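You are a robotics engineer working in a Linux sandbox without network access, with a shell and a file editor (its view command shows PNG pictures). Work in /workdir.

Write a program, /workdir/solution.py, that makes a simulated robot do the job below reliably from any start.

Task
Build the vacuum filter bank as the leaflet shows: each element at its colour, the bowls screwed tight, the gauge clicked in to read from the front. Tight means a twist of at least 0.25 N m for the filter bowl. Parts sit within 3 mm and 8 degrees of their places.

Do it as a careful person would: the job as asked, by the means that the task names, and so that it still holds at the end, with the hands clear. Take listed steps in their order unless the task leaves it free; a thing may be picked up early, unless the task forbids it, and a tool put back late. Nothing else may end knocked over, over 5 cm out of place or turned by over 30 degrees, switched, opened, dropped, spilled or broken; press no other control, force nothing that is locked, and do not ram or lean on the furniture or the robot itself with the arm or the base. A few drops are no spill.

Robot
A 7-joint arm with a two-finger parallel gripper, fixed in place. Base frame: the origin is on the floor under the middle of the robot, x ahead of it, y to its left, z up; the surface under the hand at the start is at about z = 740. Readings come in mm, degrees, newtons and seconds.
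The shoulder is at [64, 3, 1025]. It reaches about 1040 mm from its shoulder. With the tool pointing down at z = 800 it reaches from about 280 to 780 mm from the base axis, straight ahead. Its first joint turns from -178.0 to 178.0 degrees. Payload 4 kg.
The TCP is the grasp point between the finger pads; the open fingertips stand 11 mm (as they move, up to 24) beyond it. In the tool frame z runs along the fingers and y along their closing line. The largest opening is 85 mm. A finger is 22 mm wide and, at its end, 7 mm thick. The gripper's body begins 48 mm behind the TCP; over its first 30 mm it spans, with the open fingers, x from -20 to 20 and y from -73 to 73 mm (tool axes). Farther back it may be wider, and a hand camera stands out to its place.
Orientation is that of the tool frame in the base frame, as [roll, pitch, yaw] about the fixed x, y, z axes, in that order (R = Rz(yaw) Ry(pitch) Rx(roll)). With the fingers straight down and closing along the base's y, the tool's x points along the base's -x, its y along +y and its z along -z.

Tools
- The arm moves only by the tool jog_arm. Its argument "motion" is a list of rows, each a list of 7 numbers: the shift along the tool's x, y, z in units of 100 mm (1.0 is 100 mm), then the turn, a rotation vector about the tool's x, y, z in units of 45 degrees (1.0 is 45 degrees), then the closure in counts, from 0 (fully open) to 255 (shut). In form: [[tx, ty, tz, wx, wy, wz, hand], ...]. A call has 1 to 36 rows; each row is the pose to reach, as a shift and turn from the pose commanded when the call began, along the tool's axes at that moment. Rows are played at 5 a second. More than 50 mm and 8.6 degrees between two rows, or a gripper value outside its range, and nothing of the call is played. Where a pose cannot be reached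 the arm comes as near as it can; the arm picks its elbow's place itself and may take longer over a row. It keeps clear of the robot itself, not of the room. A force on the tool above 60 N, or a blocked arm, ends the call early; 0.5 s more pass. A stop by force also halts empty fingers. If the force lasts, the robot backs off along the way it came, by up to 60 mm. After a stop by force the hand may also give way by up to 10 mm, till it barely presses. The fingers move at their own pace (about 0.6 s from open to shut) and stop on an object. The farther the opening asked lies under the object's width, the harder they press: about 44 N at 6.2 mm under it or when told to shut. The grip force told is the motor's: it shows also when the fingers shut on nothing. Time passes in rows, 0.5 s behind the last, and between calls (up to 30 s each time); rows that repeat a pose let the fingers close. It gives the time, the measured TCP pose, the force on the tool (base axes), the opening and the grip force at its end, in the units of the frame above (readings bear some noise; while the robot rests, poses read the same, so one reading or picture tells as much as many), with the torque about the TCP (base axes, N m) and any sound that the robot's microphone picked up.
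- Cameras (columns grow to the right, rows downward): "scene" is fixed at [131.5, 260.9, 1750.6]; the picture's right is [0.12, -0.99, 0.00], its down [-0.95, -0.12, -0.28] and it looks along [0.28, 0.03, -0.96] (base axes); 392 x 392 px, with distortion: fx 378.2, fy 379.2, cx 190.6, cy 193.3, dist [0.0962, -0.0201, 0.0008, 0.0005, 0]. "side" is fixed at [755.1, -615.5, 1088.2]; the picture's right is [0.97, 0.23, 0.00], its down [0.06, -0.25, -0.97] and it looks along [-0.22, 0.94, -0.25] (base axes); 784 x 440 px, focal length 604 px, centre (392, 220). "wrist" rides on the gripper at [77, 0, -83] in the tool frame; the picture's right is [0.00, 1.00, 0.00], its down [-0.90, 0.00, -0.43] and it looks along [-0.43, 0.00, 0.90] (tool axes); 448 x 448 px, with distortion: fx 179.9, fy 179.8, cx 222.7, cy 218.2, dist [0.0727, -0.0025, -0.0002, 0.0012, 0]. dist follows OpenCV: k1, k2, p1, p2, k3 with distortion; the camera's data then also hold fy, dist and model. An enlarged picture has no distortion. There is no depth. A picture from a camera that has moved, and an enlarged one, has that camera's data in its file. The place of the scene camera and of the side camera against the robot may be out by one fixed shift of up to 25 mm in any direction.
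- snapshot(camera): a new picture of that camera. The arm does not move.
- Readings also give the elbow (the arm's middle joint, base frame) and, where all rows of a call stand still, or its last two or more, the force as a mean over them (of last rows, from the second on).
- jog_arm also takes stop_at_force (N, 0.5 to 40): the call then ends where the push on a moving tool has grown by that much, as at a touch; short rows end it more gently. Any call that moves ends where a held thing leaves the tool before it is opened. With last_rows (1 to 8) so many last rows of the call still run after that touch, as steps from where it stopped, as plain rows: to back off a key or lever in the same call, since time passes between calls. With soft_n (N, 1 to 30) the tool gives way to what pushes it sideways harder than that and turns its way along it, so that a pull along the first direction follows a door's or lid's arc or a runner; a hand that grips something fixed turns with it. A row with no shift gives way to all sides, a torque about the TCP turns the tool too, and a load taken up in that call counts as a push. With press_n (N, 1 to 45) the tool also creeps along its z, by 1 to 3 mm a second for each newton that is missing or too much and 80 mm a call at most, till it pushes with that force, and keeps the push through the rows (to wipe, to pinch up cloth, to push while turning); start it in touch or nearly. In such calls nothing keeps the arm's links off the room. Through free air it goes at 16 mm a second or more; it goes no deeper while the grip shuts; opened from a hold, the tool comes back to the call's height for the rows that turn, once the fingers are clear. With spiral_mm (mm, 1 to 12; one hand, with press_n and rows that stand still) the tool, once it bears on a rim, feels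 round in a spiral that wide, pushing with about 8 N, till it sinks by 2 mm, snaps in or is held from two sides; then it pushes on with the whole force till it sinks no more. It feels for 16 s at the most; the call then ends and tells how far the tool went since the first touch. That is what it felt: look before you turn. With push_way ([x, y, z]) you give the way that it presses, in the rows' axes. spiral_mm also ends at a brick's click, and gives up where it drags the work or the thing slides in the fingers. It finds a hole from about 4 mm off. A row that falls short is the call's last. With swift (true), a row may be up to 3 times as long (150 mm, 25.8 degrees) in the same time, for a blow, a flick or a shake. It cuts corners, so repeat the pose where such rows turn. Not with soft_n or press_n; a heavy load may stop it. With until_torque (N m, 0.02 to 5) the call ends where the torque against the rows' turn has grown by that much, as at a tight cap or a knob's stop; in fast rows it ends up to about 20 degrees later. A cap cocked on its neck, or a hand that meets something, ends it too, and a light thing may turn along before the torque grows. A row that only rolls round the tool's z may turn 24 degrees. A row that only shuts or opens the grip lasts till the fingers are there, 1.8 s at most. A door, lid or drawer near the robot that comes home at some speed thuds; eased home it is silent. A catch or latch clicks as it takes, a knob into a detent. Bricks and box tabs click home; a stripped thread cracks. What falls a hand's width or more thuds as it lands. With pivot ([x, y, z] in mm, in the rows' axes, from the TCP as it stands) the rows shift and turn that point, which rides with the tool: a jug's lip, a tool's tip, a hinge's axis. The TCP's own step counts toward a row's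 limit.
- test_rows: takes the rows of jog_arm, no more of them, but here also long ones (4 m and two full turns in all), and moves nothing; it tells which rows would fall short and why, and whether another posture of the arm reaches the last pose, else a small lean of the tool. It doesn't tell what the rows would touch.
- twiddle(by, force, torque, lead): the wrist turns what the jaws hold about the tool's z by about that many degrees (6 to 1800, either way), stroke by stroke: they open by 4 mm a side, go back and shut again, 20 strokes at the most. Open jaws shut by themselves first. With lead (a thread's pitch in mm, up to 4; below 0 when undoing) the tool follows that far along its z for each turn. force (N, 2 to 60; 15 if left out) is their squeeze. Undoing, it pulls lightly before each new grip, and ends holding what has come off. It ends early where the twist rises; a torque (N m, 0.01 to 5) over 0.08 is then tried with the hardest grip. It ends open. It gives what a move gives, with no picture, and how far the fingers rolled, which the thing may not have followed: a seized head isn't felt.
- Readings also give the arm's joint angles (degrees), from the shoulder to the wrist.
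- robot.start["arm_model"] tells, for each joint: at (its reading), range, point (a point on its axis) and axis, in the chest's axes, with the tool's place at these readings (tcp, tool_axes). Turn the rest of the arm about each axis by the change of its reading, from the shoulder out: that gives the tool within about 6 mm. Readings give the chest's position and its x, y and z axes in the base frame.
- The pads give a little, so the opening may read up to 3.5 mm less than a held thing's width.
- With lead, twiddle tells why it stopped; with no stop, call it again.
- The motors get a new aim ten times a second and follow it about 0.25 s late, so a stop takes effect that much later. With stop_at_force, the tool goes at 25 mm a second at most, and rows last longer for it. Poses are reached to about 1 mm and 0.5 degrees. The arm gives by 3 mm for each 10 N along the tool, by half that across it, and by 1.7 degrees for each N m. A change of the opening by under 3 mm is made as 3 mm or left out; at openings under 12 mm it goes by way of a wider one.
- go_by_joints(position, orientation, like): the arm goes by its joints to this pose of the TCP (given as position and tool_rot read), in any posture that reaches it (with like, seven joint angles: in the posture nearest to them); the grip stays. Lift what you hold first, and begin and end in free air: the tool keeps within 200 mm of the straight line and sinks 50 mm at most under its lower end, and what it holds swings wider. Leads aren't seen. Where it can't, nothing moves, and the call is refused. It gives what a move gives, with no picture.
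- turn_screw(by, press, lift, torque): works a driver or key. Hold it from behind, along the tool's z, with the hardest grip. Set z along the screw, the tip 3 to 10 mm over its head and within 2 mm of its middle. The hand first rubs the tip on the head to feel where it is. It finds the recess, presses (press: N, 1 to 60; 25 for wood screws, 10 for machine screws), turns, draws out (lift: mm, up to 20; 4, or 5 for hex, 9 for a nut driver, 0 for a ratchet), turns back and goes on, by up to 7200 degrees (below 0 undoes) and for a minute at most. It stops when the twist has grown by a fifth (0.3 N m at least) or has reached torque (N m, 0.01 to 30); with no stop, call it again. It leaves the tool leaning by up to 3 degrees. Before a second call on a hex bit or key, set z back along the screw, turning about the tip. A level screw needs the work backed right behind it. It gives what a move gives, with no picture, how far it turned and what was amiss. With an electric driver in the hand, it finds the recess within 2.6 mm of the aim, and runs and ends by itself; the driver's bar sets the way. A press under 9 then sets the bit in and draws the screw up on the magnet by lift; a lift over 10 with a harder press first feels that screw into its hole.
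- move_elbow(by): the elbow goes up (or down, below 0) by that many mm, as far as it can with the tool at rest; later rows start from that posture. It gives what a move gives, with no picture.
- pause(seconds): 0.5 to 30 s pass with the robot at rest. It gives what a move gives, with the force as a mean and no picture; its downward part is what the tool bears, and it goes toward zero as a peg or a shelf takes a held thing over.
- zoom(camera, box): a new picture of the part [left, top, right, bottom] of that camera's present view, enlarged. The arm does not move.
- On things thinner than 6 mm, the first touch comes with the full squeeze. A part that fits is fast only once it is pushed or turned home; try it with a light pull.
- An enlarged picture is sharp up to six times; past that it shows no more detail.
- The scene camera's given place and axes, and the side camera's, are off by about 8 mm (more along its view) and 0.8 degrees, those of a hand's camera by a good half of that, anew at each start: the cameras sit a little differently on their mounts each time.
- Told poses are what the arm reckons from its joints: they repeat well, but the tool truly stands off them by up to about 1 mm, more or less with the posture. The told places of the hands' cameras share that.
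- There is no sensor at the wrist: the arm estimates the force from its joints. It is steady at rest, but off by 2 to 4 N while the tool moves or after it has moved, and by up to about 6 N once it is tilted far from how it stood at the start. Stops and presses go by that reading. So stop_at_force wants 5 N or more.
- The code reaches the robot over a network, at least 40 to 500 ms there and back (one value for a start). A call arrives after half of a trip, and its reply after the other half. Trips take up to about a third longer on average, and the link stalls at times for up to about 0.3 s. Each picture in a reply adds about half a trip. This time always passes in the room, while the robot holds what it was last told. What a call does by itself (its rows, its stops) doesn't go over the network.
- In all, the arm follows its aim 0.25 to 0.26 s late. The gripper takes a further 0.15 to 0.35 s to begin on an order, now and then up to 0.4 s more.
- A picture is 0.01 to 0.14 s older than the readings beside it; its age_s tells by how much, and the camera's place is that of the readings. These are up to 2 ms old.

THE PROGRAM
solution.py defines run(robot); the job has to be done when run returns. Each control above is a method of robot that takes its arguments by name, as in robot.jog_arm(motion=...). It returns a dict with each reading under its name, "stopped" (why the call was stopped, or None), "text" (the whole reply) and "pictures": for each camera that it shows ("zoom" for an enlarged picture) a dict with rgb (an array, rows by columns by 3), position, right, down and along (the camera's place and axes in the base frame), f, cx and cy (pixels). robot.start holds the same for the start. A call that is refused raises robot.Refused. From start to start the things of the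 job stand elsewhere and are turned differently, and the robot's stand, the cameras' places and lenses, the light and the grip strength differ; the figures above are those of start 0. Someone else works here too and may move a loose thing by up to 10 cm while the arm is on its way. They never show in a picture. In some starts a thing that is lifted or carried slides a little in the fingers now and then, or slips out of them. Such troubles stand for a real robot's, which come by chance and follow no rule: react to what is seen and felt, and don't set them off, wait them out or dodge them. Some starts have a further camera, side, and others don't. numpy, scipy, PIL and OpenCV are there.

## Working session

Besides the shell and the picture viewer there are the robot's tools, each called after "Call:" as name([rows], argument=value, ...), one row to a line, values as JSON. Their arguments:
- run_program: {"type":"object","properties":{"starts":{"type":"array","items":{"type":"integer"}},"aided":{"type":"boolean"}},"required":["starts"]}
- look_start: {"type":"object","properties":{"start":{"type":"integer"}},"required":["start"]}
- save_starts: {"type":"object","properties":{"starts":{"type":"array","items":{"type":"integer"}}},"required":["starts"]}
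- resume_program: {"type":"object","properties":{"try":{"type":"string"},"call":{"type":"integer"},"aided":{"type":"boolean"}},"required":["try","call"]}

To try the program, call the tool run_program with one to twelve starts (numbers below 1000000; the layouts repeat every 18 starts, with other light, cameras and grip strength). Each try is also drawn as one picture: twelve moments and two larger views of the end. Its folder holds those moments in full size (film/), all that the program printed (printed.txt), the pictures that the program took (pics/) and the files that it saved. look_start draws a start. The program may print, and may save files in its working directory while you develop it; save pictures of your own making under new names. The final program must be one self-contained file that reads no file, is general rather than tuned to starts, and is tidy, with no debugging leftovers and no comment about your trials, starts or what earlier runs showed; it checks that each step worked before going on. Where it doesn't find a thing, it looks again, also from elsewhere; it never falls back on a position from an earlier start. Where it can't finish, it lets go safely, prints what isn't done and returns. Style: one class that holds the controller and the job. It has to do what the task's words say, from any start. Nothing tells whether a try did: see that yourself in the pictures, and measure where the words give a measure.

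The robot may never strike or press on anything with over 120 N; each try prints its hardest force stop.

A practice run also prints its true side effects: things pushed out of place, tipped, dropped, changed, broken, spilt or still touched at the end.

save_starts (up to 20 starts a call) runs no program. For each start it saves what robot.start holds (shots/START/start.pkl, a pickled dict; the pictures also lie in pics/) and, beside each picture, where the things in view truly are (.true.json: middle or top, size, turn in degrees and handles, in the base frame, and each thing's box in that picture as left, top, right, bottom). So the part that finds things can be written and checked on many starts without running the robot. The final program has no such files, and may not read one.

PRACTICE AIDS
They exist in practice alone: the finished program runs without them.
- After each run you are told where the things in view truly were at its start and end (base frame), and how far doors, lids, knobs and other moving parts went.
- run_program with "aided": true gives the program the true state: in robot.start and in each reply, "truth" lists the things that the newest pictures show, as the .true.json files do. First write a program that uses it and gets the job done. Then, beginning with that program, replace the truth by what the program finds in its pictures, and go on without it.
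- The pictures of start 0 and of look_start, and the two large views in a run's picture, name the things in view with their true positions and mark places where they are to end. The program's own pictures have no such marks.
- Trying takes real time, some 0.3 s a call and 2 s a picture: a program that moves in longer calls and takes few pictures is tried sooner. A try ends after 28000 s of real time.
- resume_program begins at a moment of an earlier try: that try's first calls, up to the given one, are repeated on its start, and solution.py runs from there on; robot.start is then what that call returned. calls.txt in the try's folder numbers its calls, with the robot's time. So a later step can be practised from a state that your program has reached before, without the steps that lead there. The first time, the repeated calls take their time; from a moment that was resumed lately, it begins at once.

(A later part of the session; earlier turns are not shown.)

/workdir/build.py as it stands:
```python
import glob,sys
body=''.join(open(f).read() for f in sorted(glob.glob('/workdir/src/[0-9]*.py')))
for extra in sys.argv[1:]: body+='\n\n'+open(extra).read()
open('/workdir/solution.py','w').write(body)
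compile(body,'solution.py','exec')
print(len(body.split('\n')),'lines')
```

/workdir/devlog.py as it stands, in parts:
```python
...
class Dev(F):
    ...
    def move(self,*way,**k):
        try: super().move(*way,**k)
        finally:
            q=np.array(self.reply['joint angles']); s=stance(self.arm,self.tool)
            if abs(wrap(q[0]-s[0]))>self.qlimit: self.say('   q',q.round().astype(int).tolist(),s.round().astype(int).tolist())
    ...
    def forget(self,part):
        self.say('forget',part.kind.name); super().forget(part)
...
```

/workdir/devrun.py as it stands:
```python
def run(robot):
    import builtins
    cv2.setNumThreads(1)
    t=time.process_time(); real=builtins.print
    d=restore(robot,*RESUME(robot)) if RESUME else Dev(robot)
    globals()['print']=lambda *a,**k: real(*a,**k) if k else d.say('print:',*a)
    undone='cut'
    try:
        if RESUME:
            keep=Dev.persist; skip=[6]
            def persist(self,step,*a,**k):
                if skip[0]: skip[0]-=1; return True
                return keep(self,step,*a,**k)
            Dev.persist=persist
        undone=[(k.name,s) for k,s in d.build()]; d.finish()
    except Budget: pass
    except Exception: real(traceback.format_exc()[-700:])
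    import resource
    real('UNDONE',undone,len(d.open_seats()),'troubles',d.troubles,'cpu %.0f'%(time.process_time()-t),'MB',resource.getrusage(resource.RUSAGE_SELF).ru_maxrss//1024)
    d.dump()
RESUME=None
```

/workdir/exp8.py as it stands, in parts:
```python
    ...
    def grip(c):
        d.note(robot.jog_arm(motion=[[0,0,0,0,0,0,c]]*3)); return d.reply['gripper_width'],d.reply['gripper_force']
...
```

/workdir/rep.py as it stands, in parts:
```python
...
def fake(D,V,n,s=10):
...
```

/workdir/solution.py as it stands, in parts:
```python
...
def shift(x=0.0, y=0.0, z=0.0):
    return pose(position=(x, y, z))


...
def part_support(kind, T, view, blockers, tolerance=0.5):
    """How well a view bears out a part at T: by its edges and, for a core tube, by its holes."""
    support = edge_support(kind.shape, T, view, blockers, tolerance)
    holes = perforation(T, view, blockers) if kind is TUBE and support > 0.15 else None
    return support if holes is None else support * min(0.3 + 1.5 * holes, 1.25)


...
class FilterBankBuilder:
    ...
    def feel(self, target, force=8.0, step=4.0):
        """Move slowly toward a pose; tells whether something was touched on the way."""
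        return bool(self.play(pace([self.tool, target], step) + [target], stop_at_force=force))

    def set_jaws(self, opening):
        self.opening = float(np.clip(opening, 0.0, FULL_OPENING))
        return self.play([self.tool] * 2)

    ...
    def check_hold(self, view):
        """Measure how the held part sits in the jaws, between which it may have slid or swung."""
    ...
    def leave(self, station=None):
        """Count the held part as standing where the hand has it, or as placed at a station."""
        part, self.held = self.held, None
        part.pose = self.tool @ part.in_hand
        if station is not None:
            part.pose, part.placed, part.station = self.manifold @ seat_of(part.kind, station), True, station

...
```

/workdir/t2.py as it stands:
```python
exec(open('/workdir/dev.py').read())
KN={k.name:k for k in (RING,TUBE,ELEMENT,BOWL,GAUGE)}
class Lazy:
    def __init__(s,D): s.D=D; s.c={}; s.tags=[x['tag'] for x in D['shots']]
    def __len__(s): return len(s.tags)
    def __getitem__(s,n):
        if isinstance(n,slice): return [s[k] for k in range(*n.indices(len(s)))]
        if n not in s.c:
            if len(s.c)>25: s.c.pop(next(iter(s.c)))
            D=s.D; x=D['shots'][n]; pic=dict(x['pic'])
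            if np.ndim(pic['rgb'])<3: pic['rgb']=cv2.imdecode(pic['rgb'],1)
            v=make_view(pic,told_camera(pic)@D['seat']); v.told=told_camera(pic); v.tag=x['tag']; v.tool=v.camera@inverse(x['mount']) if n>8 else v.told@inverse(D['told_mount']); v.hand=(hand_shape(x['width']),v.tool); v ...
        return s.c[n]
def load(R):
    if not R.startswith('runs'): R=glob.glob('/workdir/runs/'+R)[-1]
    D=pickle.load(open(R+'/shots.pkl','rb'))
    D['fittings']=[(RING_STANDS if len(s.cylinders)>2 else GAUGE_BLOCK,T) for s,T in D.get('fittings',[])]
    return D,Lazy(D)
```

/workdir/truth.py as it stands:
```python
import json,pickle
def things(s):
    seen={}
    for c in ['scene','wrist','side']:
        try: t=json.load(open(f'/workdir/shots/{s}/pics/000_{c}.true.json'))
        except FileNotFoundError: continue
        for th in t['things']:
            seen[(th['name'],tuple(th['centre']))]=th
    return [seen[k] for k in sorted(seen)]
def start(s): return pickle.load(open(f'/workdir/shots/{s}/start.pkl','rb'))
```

```bash
cd /workdir && grep -n "def fetch" -A26 solution.py; cat evh.py | head -40; cat rep.py | head -30
```

```text
2041:    def fetch(self, kind, station):
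2042-        """Get a part for a seat into the hand, along its axis; one that lies or is far off is set up first."""
2043-        suits = any(self.held is part for part in self.candidates(kind, station))
2044-        if self.held and not (suits and self.held.grip.direct and self.held.mishaps < 2):
2045-            self.set_down()
2046-        part = self.held
2047-        for _ in range(6):
2048-            part = part or self.seek(kind, station)
2049-            if self.held or not part:
2050-                return
2051-            part.mishaps += 1
2052-            grip = self.plan_grip(part)
2053-            if grip is None:
2054-                if part is self.candidates(kind, station)[0]:
2055-                    self.make_way(part)
2056-                else:
2057-                    part = None
2058-                continue
2059-            self.pick(part, grip)
2060-            part.mishaps = 0
2061-            if not grip.direct:
2062-                part = self.set_down()
2063-        if not self.held:
2064-            raise RuntimeError(f"the {kind.name} does not come to stand within reach")
2065-
2066-    def install(self, kind, station):
2067-        """Fill a seat, or go on with the part that is on it."""
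# replay ring hold views: from the pose noted at the grip
exec(open('/workdir/rep.py').read())
cv2.setNumThreads(1)
ims=[]
for R in sys.argv[1:]:
    D,V=load(R); ref=None
    for n,x in enumerate(D['shots']):
        if x['tag']=='ref': ref=x['hold']; first=True
        if x['tag']=='hold' and ref[0]=='seal ring' and first:
            first=False
            b=fake(D,V,n); b.held=Record(kind=RING,in_hand=ref[1],grip=Record(width=9.0),support=.7); t=time.process_time()
            try: s=b.check_hold(V[n])
            except RuntimeError as e: s=-1
            N=b.held.in_hand
            print(R,n,'w',x['width'],'s %.2f'%s,'tilt',round(angle_between(N[:3,2],-UP),1),'mid',middle_of(RING,N).round(1),'was',middle_of(RING,ref[1]).round(1),'%.1fs'%(time.process_time()-t),flush=True)
            if s<0.68 or x['width']<8.2: ims.append(overlay(V[n],[(RING.shape,V[n].tool@N)],1))
if ims: save('/workdir/v/a.png',ims,3)
exec(open('/workdir/t2.py').read())
exec(open('/workdir/truth.py').read())
import time
def fake(D,V,n,s=10):
    b=FilterBankBuilder(Record(start=start(s),Refused=Exception)); sh=V[n].shot
    b.manifold=sh['manifold']; b.labels=D['labels']; b.boards=[(BOARD,T) for _,T in sh['boards']]; b.fittings=D['fittings'][:len(b.boards)]; b.leaflet=[(LEAFLET,T) for _,T in D['leaflet']]
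    b.parts=[Record(kind=KN[k],pose=T,placed=p,done=p,station=None,support=.7,dial_read=False,mishaps=0) for k,T,p in sh['parts']]
    b.mount=sh['mount']; b.n=n
    def look(*a,**k): b.n+=1; return V[b.n-1]
    b.look=look
    return b
```

```bash
cd /workdir && cat > evh2.py <<'EOF'
exec(open('/workdir/rep.py').read())
cv2.setNumThreads(1)
for R in sys.argv[1:]:
    D,V=load(R); ref=None; cnt=0; T0=0
    for n,x in enumerate(D['shots']):
        if x['tag']=='ref': ref=x['hold']
        if x['tag']=='hold' and ref[0]!='seal ring':
            kind=KN[ref[0]]; prior=x['held'][1]
            b=fake(D,V,n); b.held=Record(kind=kind,in_hand=prior,grip=Record(width=kind.width),support=.5); t=time.process_time()
            try: b.check_hold(V[n]); ok=True
            except RuntimeError as e: ok=False
            N=b.held.in_hand; old=x.get('hold'); cnt+=1; T0+=time.process_time()-t
            if (old is None)==ok or (ok and np.linalg.norm(old[1][:3,3]-N[:3,3])>0.3):
                print(R,n,kind.name,ok,'new',(N[:3,3]-prior[:3,3]).round(1),'old',old and (old[1][:3,3]-prior[:3,3]).round(1),round(part_support(kind,V[n].tool@N,V[n],[V[n].hand],.35),2),flush=True)
    print(R,cnt,'%.2f'%(T0/cnt))
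EOF
nproc; for s in 49 65 66 69 74 75 76 77 78 79 80 81; do echo 049_start$s; done | timeout 500 xargs -P 4 -n 3 python3 evh2.py
cat > lint.py <<'EOF'
import ast,re,builtins,symtable,collections
src=open('/workdir/solution.py').read(); tree=ast.parse(src)
ns={}; exec(compile(src,'s','exec'),ns)
def walk(t):
    for s in t.get_symbols():
        if s.is_global() and s.is_referenced() and s.get_name() not in ns and not hasattr(builtins,s.get_name()): print('undefined',s.get_name(),t.get_name())
        if t.get_type()=='function' and s.is_local() and not s.is_referenced() and not s.is_parameter() and s.get_name()!='_' and not any(s.get_name() in c.get_identifiers() for c in t.get_children()): print('unused local',s.get_name(),t.get_name())
    for c in t.get_children(): walk(c)
walk(symtable.symtable(src,'s','exec'))
words=collections.Counter(re.findall(r'[A-Za-z_]\w*',src))
for n in ast.walk(tree):
    if isinstance(n,ast.FunctionDef) and words[n.name]<2: print('unused def',n.name)
for k in ns:
    if words[k]==1: print('unused name',k)
cls=ns['FilterBankBuilder']; attrs=set(re.findall(r'self\.(\w+)',src)); assigned={n.attr for n in ast.walk(tree) if isinstance(n,ast.Attribute) and isinstance(n.ctx,ast.Store)}
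print('unknown attrs',[a for a in attrs if not hasattr(cls,a) and a not in assigned])
print('classes',[n.name for n in ast.walk(tree) if isinstance(n,ast.ClassDef)])
EOF
python3 lint.py
```

```text
2
049_start69 83 filter bowl True new [-0.1  0.3 19. ] old None 0.5
049_start69 84 filter bowl True new [-0.2  0.3 19.2] old None 0.5
049_start69 85 filter bowl True new [-0.1  0.3 18.7] old [ 1.1  0.4 16.8] 0.6
049_start69 101 filter bowl True new [ 0.2 -0.3 21.5] old None 0.59
049_start69 102 filter bowl True new [ 0.2 -0.3 21.6] old None 0.6
049_start69 103 filter bowl True new [ 0.  -0.2 21.8] old [ 1.  -0.2 20.5] 0.63
049_start76 17 0.76
049_start77 18 0.79
049_start78 17 0.91
049_start49 21 0.89
049_start65 12 0.87
049_start66 15 0.91
049_start79 17 0.83
049_start80 18 0.81
049_start81 17 0.92
049_start69 22 0.91
049_start74 17 0.94
049_start75 20 0.87
undefined x top
undefined c top
undefined line top
undefined start top
undefined end top
undefined y top
undefined r top
undefined z top
undefined radius top
undefined count top
undefined point top
unused local change residuals
unused local x blanked
unused local y blanked
unused local r blanked
unused local reach calibrate
unused local seat residuals
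unused local placed residuals
unused local wall find_ring
unused local blurred find_ring
unused local sight at_true_height
unused local spread shifted_to_fit
unused local h finger_sides
unused local tip finger_sides
unused local by_wall ring_grips
unused local styles ring_grips
unused local across end_grips
unused local origin play
unused local camera look
unused local frame look
unused local around look
unused local option look
unused local blockers admit
unused local solid admit
unused local home seating
unused local base staging
unused local spread measure
unused local low_side centre_ring
unused local height regrip
unused local bearing regrip
unused def run
unused def __init__
unused name run
unknown attrs []
classes ['FilterBankBuilder']
```

```bash
cd /workdir && ls runs/049_start66/pics | head -4; cat runs/049_start66/pics/$(ls runs/049_start66/pics | grep wrist | grep json | head -1) | head -c 700
```

```text
000_scene.json
000_scene.png
000_side.json
000_side.png
{"position": [275.9, 315.7, 1174.6], "right": [0.0005, 1.0, 0.0018], "down": [0.9021, -0.0012, 0.4315], "along": [0.4315, 0.0014, -0.9021], "f": 179.9, "cx": 222.7, "cy": 218.2, "fy": 179.8, "dist": [0.0727, -0.0025, -0.0002, 0.0012, 0], "model": "radial", "age_s": 0.04}
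```

```bash
cd /workdir && cat runs/049_start66/pics/000_scene.json | head -c 120; echo; cat runs/*_start30/pics/000_scene.json 2>/dev/null| head -c 120; echo; P=$(python3 -c "import json;print(json.load(open('runs/049_start66/pics/000_scene.json'))['position'])"); cat > devinj.py <<EOF
_run=run
def run(robot):
    if np.allclose(robot.start['pictures']['scene']['position'],$P,atol=0.2):
        keep=Dev.lower; todo={'core tube':(8.0,1),'filter element':(20.0,2),'filter bowl':(30.0,3),'vacuum gauge':(9.0,1)}; cnt=collections.Counter()
        def lower(self,tool):
            name=self.held.kind.name; cnt[name]+=1
            if cnt[name]!=todo[name][1]: return keep(self,tool)
            w=self.held.grip.width+self.held.grip.play
            self.move(shift(z=todo[name][0]+12)@tool,step=8.0); self.feel(shift(z=todo[name][0])@tool,6.0,2.0); self.set_jaws(w)
            part=self.held; self.leave(); self.forget(part); self.around=w; raise RuntimeError('INJECTED drop')
        Dev.lower=lower
    _run(robot)
EOF
python3 build.py devlog.py devrun.py devinj.py && python3 -c "import solution" && cp solution.py /tmp/sol_053.py
```

```text
{"position": [14.6, 48.6, 2060.1], "right": [0.6148, -0.7887, 0.0], "down": [-0.7234, -0.564, -0.3982], "along": [0.3141
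{"position": [303.6, 167.1, 1790.9], "right": [0.8652, -0.5014, 0.0], "down": [-0.4923, -0.8496, -0.189], "along": [0.09
2310 lines
```

Call:
run_program(starts=[49,66,82,83,84,85,86,87,88,89,90,91])

```text
start 49: the program ran to its end; ended at 1322 s after 486 calls; force stops 0; side effects: none; picture: runs/053_start49/film.png
truly, at the start (base frame, mm): filter manifold middle [485.0, 427.0, 770.0], turned -47.0 degrees; seal ring middle [125.0, 627.0, 760.0], turned 135.0 degrees; core tube middle [146.0, 537.0, 773.0], turned -110.0 degrees; white filter element middle [342.0, 622.0, 769.0], turned -122.0 degrees; seal ring middle [185.0, 567.0, 760.0], turned 135.0 degrees; core tube middle [219.0, 609.0, 773.0], turned -111.0 degrees; yellow filter element middle [206.0, 749.0, 769.0], turned 52.0 degrees; seal ring middle [245.0, 507.0, 760.0], turned 135.0 degrees; core tube middle [303.0, 356.0, 765.0], turned -17.0 degrees; green filter element middle [289.0, 670.0, 769.0], turned 135.0 degrees; filter bowl middle [637.0, 261.0, 782.0], turned 137.0 degrees; filter bowl middle [698.0, 203.0, 782.0], turned 137.0 degrees; filter bowl middle [760.0, 144.0, 782.0], turned 137.0 degrees; vacuum gauge middle [649.0, 153.0, 765.0], turned -146.0 degrees
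truly, at the end (base frame, mm): filter manifold middle [485.0, 428.0, 770.0], turned -47.0 degrees; seal ring middle [417.0, 501.0, 772.0], turned -90.0 degrees; core tube middle [469.0, 445.0, 810.0], turned 72.0 degrees; white filter element middle [416.0, 502.0, 806.0], turned 116.0 degrees; seal ring middle [469.0, 445.0, 772.0], turned 146.0 degrees; core tube middle [416.0, 501.0, 810.0], turned 128.0 degrees; yellow filter element middle [469.0, 445.0, 806.0], turned -79.0 degrees; seal ring middle [521.0, 389.0, 772.0], turned -104.0 degrees; core tube middle [522.0, 390.0, 810.0], turned 97.0 degrees; green filter element middle [521.0, 390.0, 806.0], turned -121.0 degrees; filter bowl middle [522.0, 389.0, 809.0], turned -84.0 degrees; filter bowl middle [416.0, 501.0, 809.0], turned 70.0 degrees; filter bowl middle [469.0, 445.0, 809.0], turned 75.0 degrees; vacuum gauge middle [565.0, 343.0, 791.0], turned -46.0 degrees; leaflet middle [684.0, 596.0, 873.0], turned -49.0 degrees; parts board middle [232.0, 614.0, 750.0], turned -45.0 degrees
UNDONE [] 0 troubles 0 cpu 208 MB 163

start 66: the program ran to its end; ended at 1890 s after 640 calls; force stops 0; side effects: none; picture: runs/053_start66/film.png
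truly, at the start (base frame, mm): filter manifold middle [421.0, 290.0, 770.0], turned -38.0 degrees; seal ring middle [90.0, 521.0, 760.0], turned 135.0 degrees; core tube middle [413.0, 706.0, 765.0], turned 149.0 degrees; white filter element middle [281.0, 516.0, 769.0], turned 69.0 degrees; seal ring middle [150.0, 461.0, 760.0], turned 135.0 degrees; core tube middle [224.0, 486.0, 773.0], turned 131.0 degrees; yellow filter element middle [158.0, 640.0, 769.0], turned 160.0 degrees; seal ring middle [210.0, 401.0, 760.0], turned 135.0 degrees; core tube middle [425.0, 496.0, 765.0], turned -120.0 degrees; green filter element middle [253.0, 564.0, 769.0], turned 135.0 degrees; filter bowl middle [614.0, 168.0, 782.0], turned 135.0 degrees; filter bowl middle [674.0, 108.0, 782.0], turned 135.0 degrees; filter bowl middle [734.0, 48.0, 782.0], turned 135.0 degrees; vacuum gauge middle [600.0, 34.0, 768.0], turned -45.0 degrees; parts board middle [197.0, 508.0, 750.0], turned -45.0 degrees
truly, at the end (base frame, mm): filter manifold middle [421.0, 290.0, 770.0], turned -38.0 degrees; seal ring middle [341.0, 352.0, 772.0], turned 65.0 degrees; core tube middle [463.0, 257.0, 810.0], turned 23.0 degrees; white filter element middle [342.0, 351.0, 806.0], turned -50.0 degrees; seal ring middle [402.0, 304.0, 772.0], turned -79.0 degrees; core tube middle [342.0, 352.0, 810.0], turned 5.0 degrees; yellow filter element middle [403.0, 304.0, 806.0], turned 0.0 degrees; seal ring middle [463.0, 257.0, 772.0], turned -35.0 degrees; core tube middle [402.0, 304.0, 810.0], turned 97.0 degrees; green filter element middle [463.0, 257.0, 806.0], turned -119.0 degrees; filter bowl middle [463.0, 257.0, 809.0], turned -91.0 degrees; filter bowl middle [341.0, 352.0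, 809.0], turned 62.0 degrees; filter bowl middle [402.0, 305.0, 809.0], turned 27.0 degrees; vacuum gauge middle [513.0, 219.0, 791.0], turned -37.0 degrees; parts board middle [635.0, 69.0, 751.0], turned -45.0 degrees
UNDONE [] 0 troubles 6 cpu 598 MB 189

start 82: the program ran to its end; ended at 1118 s after 426 calls; force stops 0; side effects: none; picture: runs/053_start82/film.png
truly, at the start (base frame, mm): filter manifold middle [447.0, -92.0, 770.0], turned -95.0 degrees; seal ring middle [382.0, 305.0, 760.0], turned 90.0 degrees; core tube middle [330.0, 304.0, 773.0], turned 171.0 degrees; white filter element middle [512.0, 167.0, 769.0], turned 44.0 degrees; seal ring middle [382.0, 220.0, 760.0], turned 90.0 degrees; core tube middle [456.0, 220.0, 773.0], turned 90.0 degrees; yellow filter element middle [531.0, 340.0, 769.0], turned 50.0 degrees; seal ring middle [382.0, 135.0, 760.0], turned 90.0 degrees; core tube middle [630.0, 66.0, 765.0], turned 76.0 degrees; green filter element middle [528.0, 220.0, 769.0], turned 90.0 degrees; filter bowl middle [503.0, -315.0, 782.0], turned 90.0 degrees; filter bowl middle [503.0, -400.0, 782.0], turned 90.0 degrees; filter bowl middle [503.0, -485.0, 782.0], turned 90.0 degrees; vacuum gauge middle [398.0, -400.0, 768.0], turned -90.0 degrees; parts board middle [448.0, 220.0, 750.0], turned -90.0 degrees
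truly, at the end (base frame, mm): filter manifold middle [448.0, -91.0, 770.0], turned -95.0 degrees; seal ring middle [457.0, 10.0, 772.0], turned -25.0 degrees; core tube middle [450.0, -68.0, 810.0], turned -16.0 degrees; white filter element middle [458.0, 8.0, 806.0], turned -84.0 degrees; seal ring middle [450.0, -68.0, 772.0], turned -126.0 degrees; core tube middle [457.0, 9.0, 810.0], turned -46.0 degrees; yellow filter element middle [450.0, -68.0, 806.0], turned -122.0 degrees; seal ring middle [443.0, -144.0, 772.0], turned -171.0 degrees; core tube middle [442.0, -144.0, 810.0], turned -158.0 degrees; green filter element middle [441.0, -144.0, 806.0], turned -166.0 degrees; filter bowl middle [443.0, -144.0, 809.0], turned -117.0 degrees; filter bowl middle [457.0, 9.0, 809.0], turned 12.0 degrees; filter bowl middle [450.0, -68.0, 809.0], turned -13.0 degrees; vacuum gauge middle [437.0, -207.0, 791.0], turned -96.0 degrees; parts board middle [448.0, -400.0, 751.0], turned -90.0 degrees; leaflet middle [783.0, -86.0, 873.0], turned -87.0 degrees
UNDONE [] 0 troubles 0 cpu 179 MB 156

start 83: the program ran to its end; ended at 1268 s after 436 calls; force stops 0; side effects: none; picture: runs/053_start83/film.png
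truly, at the start (base frame, mm): filter manifold middle [479.0, -3.0, 770.0], turned -90.0 degrees; seal ring middle [382.0, 405.0, 760.0], turned 90.0 degrees; core tube middle [290.0, 297.0, 765.0], turned -68.0 degrees; white filter element middle [533.0, 265.0, 769.0], turned -103.0 degrees; seal ring middle [382.0, 320.0, 760.0], turned 90.0 degrees; core tube middle [483.0, 351.0, 773.0], turned -33.0 degrees; yellow filter element middle [536.0, 374.0, 769.0], turned -161.0 degrees; seal ring middle [382.0, 235.0, 760.0], turned 90.0 degrees; core tube middle [483.0, 259.0, 773.0], turned -172.0 degrees; green filter element middle [528.0, 320.0, 769.0], turned 90.0 degrees; filter bowl middle [494.0, -214.0, 782.0], turned 91.0 degrees; filter bowl middle [495.0, -299.0, 782.0], turned 91.0 degrees; filter bowl middle [496.0, -384.0, 782.0], turned 91.0 degrees; vacuum gauge middle [390.0, -301.0, 768.0], turned -89.0 degrees; parts board middle [448.0, 320.0, 750.0], turned -90.0 degrees
truly, at the end (base frame, mm): filter manifold middle [478.0, 0.0, 770.0], turned -88.0 degrees; seal ring middle [476.0, 100.0, 772.0], turned 51.0 degrees; core tube middle [480.0, -53.0, 810.0], turned 28.0 degrees; white filter element middle [475.0, 100.0, 806.0], turned 108.0 degrees; seal ring middle [478.0, 23.0, 772.0], turned -92.0 degrees; core tube middle [475.0, 100.0, 810.0], turned -176.0 degrees; yellow filter element middle [477.0, 24.0, 806.0], turned 44.0 degrees; seal ring middle [479.0, -53.0, 772.0], turned -170.0 degrees; core tube middle [477.0, 24.0, 810.0], turned 34.0 degrees; green filter element middle [480.0, -53.0, 806.0], turned -166.0 degrees; filter bowl middle [480.0, -53.0, 809.0], turned -126.0 degrees; filter bowl middle [475.0, 101.0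, 809.0], turned 5.0 degrees; filter bowl middle [478.0, 24.0, 809.0], turned -9.0 degrees; vacuum gauge middle [481.0, -116.0, 791.0], turned -89.0 degrees; leaflet middle [770.0, 37.0, 873.0], turned -93.0 degrees; parts board middle [447.0, 321.0, 750.0], turned -90.0 degrees
UNDONE [] 0 troubles 2 cpu 209 MB 156

start 84: the program ran to its end; ended at 1164 s after 450 calls; force stops 0; side effects: none; picture: runs/053_start84/film.png
truly, at the start (base frame, mm): filter manifold middle [421.0, 290.0, 770.0], turned -38.0 degrees; seal ring middle [90.0, 521.0, 760.0], turned 135.0 degrees; core tube middle [413.0, 706.0, 765.0], turned 149.0 degrees; white filter element middle [281.0, 516.0, 769.0], turned 69.0 degrees; seal ring middle [150.0, 461.0, 760.0], turned 135.0 degrees; core tube middle [224.0, 486.0, 773.0], turned 131.0 degrees; yellow filter element middle [158.0, 640.0, 769.0], turned 160.0 degrees; seal ring middle [210.0, 401.0, 760.0], turned 135.0 degrees; core tube middle [425.0, 496.0, 765.0], turned -120.0 degrees; green filter element middle [253.0, 564.0, 769.0], turned 135.0 degrees; filter bowl middle [614.0, 168.0, 782.0], turned 135.0 degrees; filter bowl middle [674.0, 108.0, 782.0], turned 135.0 degrees; filter bowl middle [734.0, 48.0, 782.0], turned 135.0 degrees; vacuum gauge middle [600.0, 34.0, 768.0], turned -45.0 degrees; parts board middle [197.0, 508.0, 750.0], turned -45.0 degrees
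truly, at the end (base frame, mm): filter manifold middle [421.0, 289.0, 770.0], turned -38.0 degrees; seal ring middle [341.0, 352.0, 772.0], turned 66.0 degrees; core tube middle [463.0, 257.0, 810.0], turned -4.0 degrees; white filter element middle [341.0, 351.0, 806.0], turned -59.0 degrees; seal ring middle [402.0, 304.0, 772.0], turned -90.0 degrees; core tube middle [341.0, 352.0, 810.0], turned 4.0 degrees; yellow filter element middle [402.0, 303.0, 806.0], turned -10.0 degrees; seal ring middle [462.0, 257.0, 772.0], turned -115.0 degrees; core tube middle [402.0, 304.0, 810.0], turned 97.0 degrees; green filter element middle [463.0, 257.0, 806.0], turned -82.0 degrees; filter bowl middle [402.0, 304.0, 809.0], turned 30.0 degrees; filter bowl middle [341.0, 352.0, 809.0], turned 73.0 degrees; filter bowl middle [463.0, 257.0, 809.0], turned -75.0 degrees; vacuum gauge middle [512.0, 218.0, 791.0], turned -37.0 degrees; parts board middle [635.0, 69.0, 751.0], turned -45.0 degrees
UNDONE [] 0 troubles 1 cpu 221 MB 152

start 85: the program ran to its end; ended at 1239 s after 478 calls; force stops 0; side effects: none; picture: runs/053_start85/film.png
truly, at the start (base frame, mm): filter manifold middle [485.0, 427.0, 770.0], turned -47.0 degrees; seal ring middle [125.0, 627.0, 760.0], turned 135.0 degrees; core tube middle [146.0, 537.0, 773.0], turned -110.0 degrees; white filter element middle [342.0, 622.0, 769.0], turned -122.0 degrees; seal ring middle [185.0, 567.0, 760.0], turned 135.0 degrees; core tube middle [219.0, 609.0, 773.0], turned -111.0 degrees; yellow filter element middle [206.0, 749.0, 769.0], turned 52.0 degrees; seal ring middle [245.0, 507.0, 760.0], turned 135.0 degrees; core tube middle [303.0, 356.0, 765.0], turned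 -17.0 degrees; green filter element middle [289.0, 670.0, 769.0], turned 135.0 degrees; filter bowl middle [637.0, 261.0, 782.0], turned 137.0 degrees; filter bowl middle [698.0, 203.0, 782.0], turned 137.0 degrees; filter bowl middle [760.0, 144.0, 782.0], turned 137.0 degrees; vacuum gauge middle [649.0, 153.0, 765.0], turned -146.0 degrees; parts board middle [661.0, 163.0, 751.0], turned -43.0 degrees
truly, at the end (base frame, mm): filter manifold middle [486.0, 427.0, 770.0], turned -47.0 degrees; seal ring middle [417.0, 500.0, 772.0], turned -71.0 degrees; core tube middle [470.0, 445.0, 810.0], turned 74.0 degrees; white filter element middle [417.0, 501.0, 806.0], turned 114.0 degrees; seal ring middle [469.0, 444.0, 772.0], turned 151.0 degrees; core tube middle [417.0, 501.0, 810.0], turned 113.0 degrees; yellow filter element middle [470.0, 444.0, 806.0], turned -82.0 degrees; seal ring middle [522.0, 389.0, 772.0], turned 120.0 degrees; core tube middle [522.0, 389.0, 810.0], turned 105.0 degrees; green filter element middle [522.0, 389.0, 806.0], turned -136.0 degrees; filter bowl middle [522.0, 388.0, 809.0], turned -99.0 degrees; filter bowl middle [417.0, 501.0, 809.0], turned 52.0 degrees; filter bowl middle [469.0, 445.0, 809.0], turned 73.0 degrees; vacuum gauge middle [565.0, 342.0, 791.0], turned -44.0 degrees; leaflet middle [684.0, 596.0, 873.0], turned -49.0 degrees; parts board middle [233.0, 614.0, 750.0], turned -45.0 degrees
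UNDONE [] 0 troubles 0 cpu 202 MB 155

start 86: the program ran to its end; ended at 1550 s after 552 calls; force stops 0; side effects: none; picture: runs/053_start86/film.png
truly, at the start (base frame, mm): filter manifold middle [472.0, 267.0, 770.0], turned -39.0 degrees; seal ring middle [125.0, 486.0, 760.0], turned 135.0 degrees; core tube middle [268.0, 648.0, 747.0], turned -43.0 degrees; white filter element middle [375.0, 442.0, 769.0], turned 82.0 degrees; seal ring middle [185.0, 426.0, 760.0], turned 135.0 degrees; core tube middle [185.0, 501.0, 773.0], turned 4.0 degrees; yellow filter element middle [259.0, 542.0, 769.0], turned 169.0 degrees; seal ring middle [245.0, 366.0, 760.0], turned 135.0 degrees; core tube middle [351.0, 212.0, 765.0], turned -37.0 degrees; green filter element middle [305.0, 499.0, 769.0], turned -135.0 degrees; filter bowl middle [649.0, 133.0, 782.0], turned 135.0 degrees; filter bowl middle [693.0, 69.0, 773.0], turned 14.0 degrees; filter bowl middle [769.0, 13.0, 782.0], turned 135.0 degrees; vacuum gauge middle [635.0, -1.0, 768.0], turned -45.0 degrees; parts board middle [670.0, 34.0, 751.0], turned -45.0 degrees
truly, at the end (base frame, mm): filter manifold middle [471.0, 266.0, 770.0], turned -38.0 degrees; seal ring middle [391.0, 328.0, 772.0], turned 82.0 degrees; core tube middle [513.0, 234.0, 810.0], turned -85.0 degrees; white filter element middle [393.0, 329.0, 806.0], turned -10.0 degrees; seal ring middle [452.0, 281.0, 772.0], turned -82.0 degrees; core tube middle [453.0, 281.0, 810.0], turned -154.0 degrees; yellow filter element middle [453.0, 281.0, 806.0], turned 25.0 degrees; seal ring middle [512.0, 234.0, 772.0], turned -100.0 degrees; core tube middle [392.0, 329.0, 810.0], turned -120.0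 degrees; green filter element middle [512.0, 234.0, 806.0], turned -41.0 degrees; filter bowl middle [513.0, 233.0, 809.0], turned -28.0 degrees; filter bowl middle [452.0, 281.0, 809.0], turned 141.0 degrees; filter bowl middle [392.0, 328.0, 809.0], turned 127.0 degrees; vacuum gauge middle [563.0, 195.0, 791.0], turned -38.0 degrees; parts board middle [670.0, 34.0, 751.0], turned -45.0 degrees; parts board middle [232.0, 472.0, 750.0], turned -45.0 degrees
UNDONE [] 0 troubles 3 cpu 303 MB 157

start 87: the program ran to its end; ended at 1112 s after 439 calls; force stops 0; side effects: none; picture: runs/053_start87/film.png
truly, at the start (base frame, mm): filter manifold middle [390.0, 341.0, 770.0], turned -39.0 degrees; seal ring middle [54.0, 556.0, 760.0], turned 135.0 degrees; core tube middle [175.0, 680.0, 773.0], turned -55.0 degrees; white filter element middle [278.0, 540.0, 769.0], turned 135.0 degrees; seal ring middle [115.0, 496.0, 760.0], turned 135.0 degrees; core tube middle [201.0, 523.0, 773.0], turned -64.0 degrees; yellow filter element middle [29.0, 661.0, 761.0], turned -150.0 degrees; seal ring middle [175.0, 436.0, 760.0], turned 135.0 degrees; core tube middle [319.0, 274.0, 765.0], turned -174.0 degrees; green filter element middle [218.0, 600.0, 769.0], turned 135.0 degrees; filter bowl middle [578.0, 204.0, 782.0], turned 135.0 degrees; filter bowl middle [639.0, 144.0, 782.0], turned 135.0 degrees; filter bowl middle [715.0, 84.0, 773.0], turned 71.0 degrees; vacuum gauge middle [564.0, 69.0, 768.0], turned -45.0 degrees; parts board middle [161.0, 543.0, 750.0], turned -45.0 degrees
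truly, at the end (base frame, mm): filter manifold middle [390.0, 342.0, 770.0], turned -39.0 degrees; seal ring middle [311.0, 405.0, 772.0], turned 51.0 degrees; core tube middle [431.0, 309.0, 810.0], turned 26.0 degrees; white filter element middle [312.0, 406.0, 806.0], turned 14.0 degrees; seal ring middle [371.0, 356.0, 772.0], turned -84.0 degrees; core tube middle [312.0, 406.0, 810.0], turned 167.0 degrees; yellow filter element middle [372.0, 357.0, 806.0], turned 45.0 degrees; seal ring middle [431.0, 309.0, 772.0], turned -113.0 degrees; core tube middle [371.0, 357.0, 810.0], turned 73.0 degrees; green filter element middle [431.0, 309.0, 806.0], turned -110.0 degrees; filter bowl middle [371.0, 357.0, 809.0], turned 28.0 degrees; filter bowl middle [312.0, 406.0, 809.0], turned 71.0 degrees; filter bowl middle [431.0, 309.0, 809.0], turned -104.0 degrees; vacuum gauge middle [480.0, 269.0, 791.0], turned -40.0 degrees; parts board middle [600.0, 105.0, 751.0], turned -45.0 degrees; leaflet middle [651.0, 534.0, 873.0], turned -42.0 degrees
UNDONE [] 0 troubles 0 cpu 177 MB 157

start 88: the program ran to its end; ended at 1331 s after 452 calls; force stops 0; side effects: none; picture: runs/053_start88/film.png
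truly, at the start (base frame, mm): filter manifold middle [473.0, -126.0, 770.0], turned -91.0 degrees; seal ring middle [382.0, 255.0, 760.0], turned 90.0 degrees; core tube middle [609.0, 325.0, 765.0], turned -179.0 degrees; white filter element middle [541.0, 96.0, 769.0], turned 99.0 degrees; seal ring middle [382.0, 170.0, 760.0], turned 90.0 degrees; core tube middle [496.0, 125.0, 773.0], turned 159.0 degrees; yellow filter element middle [528.0, 255.0, 769.0], turned 90.0 degrees; seal ring middle [382.0, 85.0, 760.0], turned 90.0 degrees; core tube middle [609.0, 31.0, 765.0], turned -72.0 degrees; green filter element middle [542.0, 151.0, 769.0], turned 157.0 degrees; filter bowl middle [504.0, -363.0, 782.0], turned 89.0 degrees; filter bowl middle [503.0, -448.0, 782.0], turned 89.0 degrees; filter bowl middle [501.0, -533.0, 782.0], turned 89.0 degrees; vacuum gauge middle [398.0, -446.0, 768.0], turned -91.0 degrees; parts board middle [448.0, -447.0, 751.0], turned -91.0 degrees; leaflet middle [784.0, -170.0, 873.0], turned -101.0 degrees
truly, at the end (base frame, mm): filter manifold middle [472.0, -126.0, 770.0], turned -91.0 degrees; seal ring middle [474.0, -25.0, 772.0], turned -2.0 degrees; core tube middle [472.0, -178.0, 810.0], turned -73.0 degrees; white filter element middle [474.0, -24.0, 806.0], turned -61.0 degrees; seal ring middle [473.0, -102.0, 772.0], turned -30.0 degrees; core tube middle [474.0, -24.0, 810.0], turned 23.0 degrees; yellow filter element middle [474.0, -103.0, 806.0], turned -84.0 degrees; seal ring middle [471.0, -178.0, 772.0], turned -149.0 degrees; core tube middle [473.0, -102.0, 810.0], turned 138.0 degrees; green filter element middle [472.0, -178.0, 806.0], turned -100.0 degrees; filter bowl middle [471.0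, -179.0, 809.0], turned -124.0 degrees; filter bowl middle [475.0, -25.0, 809.0], turned 21.0 degrees; filter bowl middle [473.0, -102.0, 809.0], turned -9.0 degrees; vacuum gauge middle [470.0, -242.0, 791.0], turned -92.0 degrees; parts board middle [448.0, -447.0, 751.0], turned -91.0 degrees; leaflet middle [784.0, -170.0, 873.0], turned -101.0 degrees
UNDONE [] 0 troubles 0 cpu 182 MB 155

start 89: the program ran to its end; ended at 1199 s after 450 calls; force stops 0; side effects: none; picture: runs/053_start89/film.png
truly, at the start (base frame, mm): filter manifold middle [447.0, -50.0, 770.0], turned -86.0 degrees; seal ring middle [382.0, 355.0, 760.0], turned 90.0 degrees; core tube middle [277.0, 265.0, 765.0], turned -79.0 degrees; white filter element middle [546.0, 145.0, 769.0], turned 114.0 degrees; seal ring middle [382.0, 270.0, 760.0], turned 90.0 degrees; core tube middle [435.0, 309.0, 773.0], turned 136.0 degrees; yellow filter element middle [488.0, 452.0, 761.0], turned -152.0 degrees; seal ring middle [382.0, 185.0, 760.0], turned 90.0 degrees; core tube middle [300.0, 25.0, 765.0], turned -39.0 degrees; green filter element middle [528.0, 270.0, 769.0], turned 90.0 degrees; filter bowl middle [503.0, -265.0, 782.0], turned 90.0 degrees; filter bowl middle [504.0, -361.0, 773.0], turned -21.0 degrees; filter bowl middle [503.0, -435.0, 782.0], turned 90.0 degrees; vacuum gauge middle [398.0, -350.0, 768.0], turned -90.0 degrees; leaflet middle [757.0, -28.0, 873.0], turned -102.0 degrees; parts board middle [448.0, 270.0, 750.0], turned -90.0 degrees
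truly, at the end (base frame, mm): filter manifold middle [446.0, -51.0, 770.0], turned -85.0 degrees; seal ring middle [436.0, 50.0, 772.0], turned -9.0 degrees; core tube middle [444.0, -27.0, 810.0], turned 92.0 degrees; white filter element middle [437.0, 49.0, 806.0], turned 8.0 degrees; seal ring middle [443.0, -27.0, 772.0], turned 7.0 degrees; core tube middle [437.0, 50.0, 810.0], turned -8.0 degrees; yellow filter element middle [444.0, -27.0, 806.0], turned 34.0 degrees; seal ring middle [451.0, -103.0, 772.0], turned -159.0 degrees; core tube middle [450.0, -103.0, 810.0], turned 77.0 degrees; green filter element middle [451.0, -103.0, 806.0], turned -156.0 degrees; filter bowl middle [436.0, 50.0, 809.0], turned 11.0 degrees; filter bowl middle [451.0, -103.0, 809.0], turned -146.0 degrees; filter bowl middle [444.0, -27.0, 809.0], turned -5.0 degrees; vacuum gauge middle [457.0, -166.0, 791.0], turned -84.0 degrees; parts board middle [448.0, -350.0, 751.0], turned -90.0 degrees; leaflet middle [757.0, -28.0, 873.0], turned -102.0 degrees
UNDONE [] 0 troubles 0 cpu 184 MB 154

start 90: the program ran to its end; ended at 1354 s after 496 calls; force stops 0; side effects: none; picture: runs/053_start90/film.png
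truly, at the start (base frame, mm): filter manifold middle [506.0, 237.0, 770.0], turned -49.0 degrees; seal ring middle [161.0, 450.0, 760.0], turned 135.0 degrees; core tube middle [108.0, 366.0, 765.0], turned -77.0 degrees; white filter element middle [408.0, 395.0, 769.0], turned -43.0 degrees; seal ring middle [221.0, 390.0, 760.0], turned 135.0 degrees; core tube middle [292.0, 401.0, 773.0], turned -47.0 degrees; yellow filter element middle [251.0, 578.0, 769.0], turned 135.0 degrees; seal ring middle [281.0, 330.0, 760.0], turned 135.0 degrees; core tube middle [419.0, 134.0, 765.0], turned -105.0 degrees; green filter element middle [324.0, 494.0, 769.0], turned 135.0 degrees; filter bowl middle [684.0, 98.0, 782.0], turned 135.0 degrees; filter bowl middle [734.0, 31.0, 773.0], turned 38.0 degrees; filter bowl middle [810.0, -43.0, 773.0], turned -131.0 degrees; vacuum gauge middle [670.0, -37.0, 768.0], turned -45.0 degrees; parts board middle [267.0, 437.0, 750.0], turned -45.0 degrees; leaflet middle [705.0, 443.0, 873.0], turned -50.0 degrees
truly, at the end (base frame, mm): filter manifold middle [506.0, 237.0, 770.0], turned -49.0 degrees; seal ring middle [440.0, 312.0, 772.0], turned 57.0 degrees; core tube middle [541.0, 197.0, 810.0], turned -6.0 degrees; white filter element middle [440.0, 313.0, 806.0], turned -152.0 degrees; seal ring middle [490.0, 255.0, 772.0], turned -84.0 degrees; core tube middle [491.0, 255.0, 810.0], turned 159.0 degrees; yellow filter element middle [491.0, 255.0, 806.0], turned -33.0 degrees; seal ring middle [541.0, 197.0, 772.0], turned -110.0 degrees; core tube middle [440.0, 313.0, 810.0], turned 161.0 degrees; green filter element middle [541.0, 196.0, 806.0], turned -139.0 degrees; filter bowl middle [440.0,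 313.0, 809.0], turned 60.0 degrees; filter bowl middle [541.0, 197.0, 809.0], turned -174.0 degrees; filter bowl middle [491.0, 255.0, 809.0], turned 150.0 degrees; vacuum gauge middle [583.0, 150.0, 791.0], turned -49.0 degrees; parts board middle [706.0, -1.0, 751.0], turned -45.0 degrees; leaflet middle [705.0, 443.0, 873.0], turned -50.0 degrees
UNDONE [] 0 troubles 1 cpu 196 MB 163

start 91: the program ran to its end; ended at 1176 s after 443 calls; force stops 0; side effects: none; picture: runs/053_start91/film.png
truly, at the start (base frame, mm): filter manifold middle [467.0, -186.0, 770.0], turned -101.0 degrees; seal ring middle [382.0, 205.0, 760.0], turned 90.0 degrees; core tube middle [418.0, 330.0, 765.0], turned 107.0 degrees; white filter element middle [511.0, 16.0, 769.0], turned -10.0 degrees; seal ring middle [382.0, 120.0, 760.0], turned 90.0 degrees; core tube middle [448.0, 141.0, 773.0], turned -97.0 degrees; yellow filter element middle [529.0, 235.0, 769.0], turned -140.0 degrees; seal ring middle [382.0, 35.0, 760.0], turned 90.0 degrees; core tube middle [353.0, -163.0, 765.0], turned 110.0 degrees; green filter element middle [515.0, 96.0, 769.0], turned 97.0 degrees; filter bowl middle [478.0, -411.0, 782.0], turned 99.0 degrees; filter bowl middle [492.0, -495.0, 782.0], turned 99.0 degrees; filter bowl middle [505.0, -579.0, 782.0], turned 99.0 degrees; vacuum gauge middle [413.0, -490.0, 765.0], turned -61.0 degrees; parts board middle [448.0, 120.0, 750.0], turned -90.0 degrees
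truly, at the end (base frame, mm): filter manifold middle [466.0, -186.0, 770.0], turned -100.0 degrees; seal ring middle [484.0, -87.0, 772.0], turned -25.0 degrees; core tube middle [457.0, -238.0, 810.0], turned 170.0 degrees; white filter element middle [485.0, -87.0, 806.0], turned -127.0 degrees; seal ring middle [456.0, -237.0, 772.0], turned -161.0 degrees; core tube middle [485.0, -86.0, 810.0], turned 133.0 degrees; yellow filter element middle [471.0, -162.0, 806.0], turned 47.0 degrees; seal ring middle [470.0, -163.0, 772.0], turned 3.0 degrees; core tube middle [471.0, -162.0, 810.0], turned -21.0 degrees; green filter element middle [456.0, -237.0, 806.0], turned -179.0 degrees; filter bowl middle [471.0, -162.0, 809.0], turned -19.0 degrees; filter bowl middle [457.0, -238.0, 809.0], turned -114.0 degrees; filter bowl middle [485.0, -86.0, 809.0], turned -4.0 degrees; vacuum gauge middle [445.0, -300.0, 791.0], turned -101.0 degrees; parts board middle [447.0, 121.0, 750.0], turned -90.0 degrees; leaflet middle [782.0, -152.0, 873.0], turned -81.0 degrees
UNDONE [] 0 troubles 0 cpu 212 MB 158
```

```bash
cd /workdir; for s in 49 82 83 84 85 86 87 88 89 90 91 66; do echo "== $s"; grep -h "TROUBLE\|thud\|slide_in_hand\|crack\|blocked\|NO GRIP\|centre_ring" runs/053_start$s/log.txt | cut -c1-170; grep -h screwed runs/053_start$s/log.txt | awk '{printf "%s %s; ",$(NF-1),$NF}'; echo; done
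```

```text
== 49
[ 582 c215 #81] slide_in_hand 0.0
True 1087; True 1101; True 1091; 
== 82
[ 637 c241 #83] slide_in_hand 0.0
[1083 c409 #102] slide_in_hand 0.0
True 1094; True 1086; True 1086; 
== 83
[ 651 c221 #76] slide_in_hand 0.0
[ 703 c240 #81] slide_in_hand 0.0
[ 753 c259 #86] slide_in_hand 0.0
[1209 c414 #99] !! TROUBLE in install : the manifold is not where it was 
[1265 c435 #106] !! TROUBLE in review : the manifold is not where it was 
True 1086; True 1089; True 1232; 
== 84
[ 707 c271 #92]    ! [371.8, 451.1, 925.8] F [2.1, -0.7, 0.9] w 20.3 heard: thud | stopped in row 11: the held thing left the tool; the commanded pose is now the measured
[ 707 c271 #92] !! TROUBLE in install : the filter element has left the hand 
True 1087; True 1088; True 1101; 
== 85
[ 615 c241 #87] slide_in_hand 0.0
True 1087; True 1102; True 1086; 
== 86
[ 590 c197 #70]    ! [354.8, 570.4, 923.0] F [-0.4, 0.4, 0.7] w 3.7 heard: thud | stopped in row 14: the held thing left the tool; the commanded pose is now the measured 
[ 590 c197 #70] !! TROUBLE in install : the core tube has left the hand 
[ 727 c247 #85] !! TROUBLE in install : the filter element has left the hand 
[ 773 c267 #92] slide_in_hand 0.0
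[1078 c375 #111] !! TROUBLE in install : the filter bowl has left the hand 
[1522 c537 #142] slide_in_hand 0.0
True 1088; True 1088; True 1085; 
== 87
[ 580 c232 #80] slide_in_hand 0.0
True 1091; True 1102; True 1093; 
== 88
[ 663 c221 #77] slide_in_hand 0.0
[ 730 c247 #82] slide_in_hand 0.0
[1285 c434 #101] slide_in_hand 0.0
True 1084; True 1099; True 1093; 
== 89
[ 598 c227 #77] slide_in_hand 0.0
[ 649 c248 #82] slide_in_hand 0.0
True 1089; True 1089; True 1085; 
== 90
[ 639 c236 #78] slide_in_hand 0.0
[ 692 c258 #83] slide_in_hand 0.0
[ 851 c317 #88] !! TROUBLE in install : the filter bowl is not where it was 
[1321 c481 #117] slide_in_hand 0.0
True 1084; True 1095; True 1097; 
== 91
[ 680 c254 #85] slide_in_hand 0.0
True 1094; True 1230; True 1089; 
== 66
[ 468 c173 #64] !! TROUBLE in install : INJECTED drop 
[ 675 c260 #88] !! TROUBLE in install : INJECTED drop 
[ 717 c279 #94] slide_in_hand 0.0
[1008 c387 #106] !! TROUBLE in install : INJECTED drop 
[1157 c446 #114] !! TROUBLE in install : INJECTED drop 
[1599 c541 #159] !! TROUBLE in examine : no place to look from 
[1605 c544 #160] !! TROUBLE in examine : no place to look from 
True 1090; True 1093; True 1089; 
```

```bash
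cd /workdir && grep -v "twist by\|track \|   q \|print:" runs/053_start66/log.txt | awk '/INJECTED/{c=14} c-->0' | cut -c1-170
```

```text
[ 468 c173 #64] !! TROUBLE in install : INJECTED drop 
[ 471 c175 #64] == install core tube 0
[ 479 c179 #66] examine core tube [342. 353. 810.] -> ([342.3, 352.8, 808.5], 'tilt', 0.0, 0.91, 0, True, False)
[ 479 c179 #66] survey begins {} [342.0872445  352.34804257 740.        ]
[ 479 c179 #66] survey: boards [(True, array([197., 509.])), (False, array([636.,  70.]))] lacking [0, 0, 0, 0, 0]
[ 479 c179 #66] == install core tube 1
[ 479 c179 #66] grip core tube at [426. 496. 740.] stance [54, 617, 791, 0, 0, 6] lean 0 w 16.0 True 0.3s
[ 490 c181 #67] confirm 1.02 [0.2, 0.4, -0.0]
[ 498 c185 #68] ref moved 0.57 [-0.48, -0.08, 0.16] w 16.0 29.7
[ 507 c188 #69] hold 0.79 foot moved [-0.0, -0.07, 0.24] y 0.12 swing [0.0, -0.0, 0.0] w 16.0 30.1
[ 510 c190 #70] hold 0.76 foot moved [-0.0, 0.0, -0.0] y 0.12 swing [0.0, -0.0, 0.0] w 16.0 29.5
[ 516 c193 #70] lower core tube calls 3 at [0.3, -0.3, 0.2]
[ 521 c197 #71] measure core tube 1 True 0.94 [0.1, 0.1, 0.0] [0.1, 0.6, -0.0]
[ 521 c197 #71] == install core tube 2
[ 675 c260 #88] !! TROUBLE in install : INJECTED drop 
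[ 678 c262 #88] == install filter element 1
[ 687 c266 #90] examine filter element [403. 305. 806.] -> ([403.6, 304.6, 805.6], 'tilt', 0.0, 0.79, 1, True, False)
[ 687 c266 #90] survey begins {} [403.10121745 304.07945934 740.        ]
[ 687 c266 #90] survey: boards [(True, array([197., 509.])), (False, array([636.,  70.]))] lacking [0, 0, 0, 0, 0]
[ 687 c266 #90] == install filter element 2
[ 687 c266 #90] grip filter element at [254. 565. 748.] stance [71, 597, 792, 0, 0, 5] lean 0 w 32.9 True 0.1s
[ 693 c268 #91] confirm 0.87 [-1.0, -0.1, -0.0]
[ 702 c272 #92] ref moved 0.74 [-0.36, 0.65, 0.03] w 32.8 29.7
[ 710 c275 #93] hold 0.7 foot moved [0.0, 0.04, 0.08] y 0.05 swing [-0.0, 0.0, 0.0] w 32.8 30.0
[ 710 c275 #93] measure core tube 2 True 0.73 [0.1, 0.1, 0.2] [0.5, 0.0, 0.0]
[ 717 c278 #93]    ! [463.1, 256.1, 878.3] F [0.0, 4.1, 1.3] w 32.8 stopped in row 7: TOUCH
[ 717 c279 #94] hold 0.66 foot moved [0.0, -0.03, -0.05] y 0.02 swing [0.0, 0.0, 0.0] w 32.8 29.7
[ 717 c279 #94] slide_in_hand 0.0
[1008 c387 #106] !! TROUBLE in install : INJECTED drop 
[1011 c389 #106] == install filter bowl 2
[1016 c391 #107] unfold
[1027 c395 #108] examine filter bowl [463. 257. 810.] -> ([462.9, 256.7, 810.2], 'tilt', 0.2, 0.65, 2, True, False)
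[1027 c395 #108] survey begins {} [463.39491491 256.81908518 740.        ]
[1027 c395 #108] survey: boards [(True, array([197., 509.])), (False, array([636.,  70.]))] lacking [0, 0, 0, 0, 0]
[1027 c395 #108] == install filter bowl 2
[1103 c421 #109]    ! [463.2, 257.0, 833.2] F [2.8, 5.0, 3.9] w 48.8 stopped in row 10: the torque grew by the amount asked; the commanded pose is now the measured one
[1120 c425 #109]    ! [463.1, 257.5, 831.7] F [-0.1, 5.7, 1.5] w 48.8 stopped in row 29: the torque grew by the amount asked; the commanded pose is now the measured one
[1123 c428 #109]    ! [463.1, 257.7, 831.6] F [-1.7, 4.6, 2.5] w 48.8 stopped in row 2: the torque grew by the amount asked; the commanded pose is now the measured one
[1123 c428 #109] screwed True 1089
[1127 c430 #109] == install vacuum gauge 3
[1127 c430 #109] grip vacuum gauge at [600.  34. 751.] stance [4, 541, 790, 0, 0, -17] lean 0 w 40.0 True 0.8s
[1131 c432 #110] confirm 0.89 [0.0, 0.1, -0.0]
[1157 c446 #114] !! TROUBLE in install : INJECTED drop 
[1161 c449 #114] == install vacuum gauge 3
[1164 c451 #115] unfold
[1175 c455 #116] examine vacuum gauge [514. 218. 790.] -> None
[1175 c455 #116] survey begins {} [513.11325655 218.85809979 740.        ]
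[1206 c461 #119] examine vacuum gauge [514. 219. 788.] -> None
[1257 c471 #124] examine vacuum gauge [543. 201. 756.] -> None
[1275 c475 #126] examine vacuum gauge [208. 406. 763.] -> None
[1305 c479 #128] examine vacuum gauge [512. 220. 789.] -> None
[1324 c483 #130] examine vacuum gauge [153. 462. 767.] -> None
[1373 c493 #135] examine vacuum gauge [145. 466. 763.] -> None
[1389 c497 #137] examine vacuum gauge [367. 488. 760.] -> None
[1410 c501 #139] examine vacuum gauge [ 85. 521. 769.] -> None
[1427 c505 #141] examine vacuum gauge [224. 402. 767.] -> None
```

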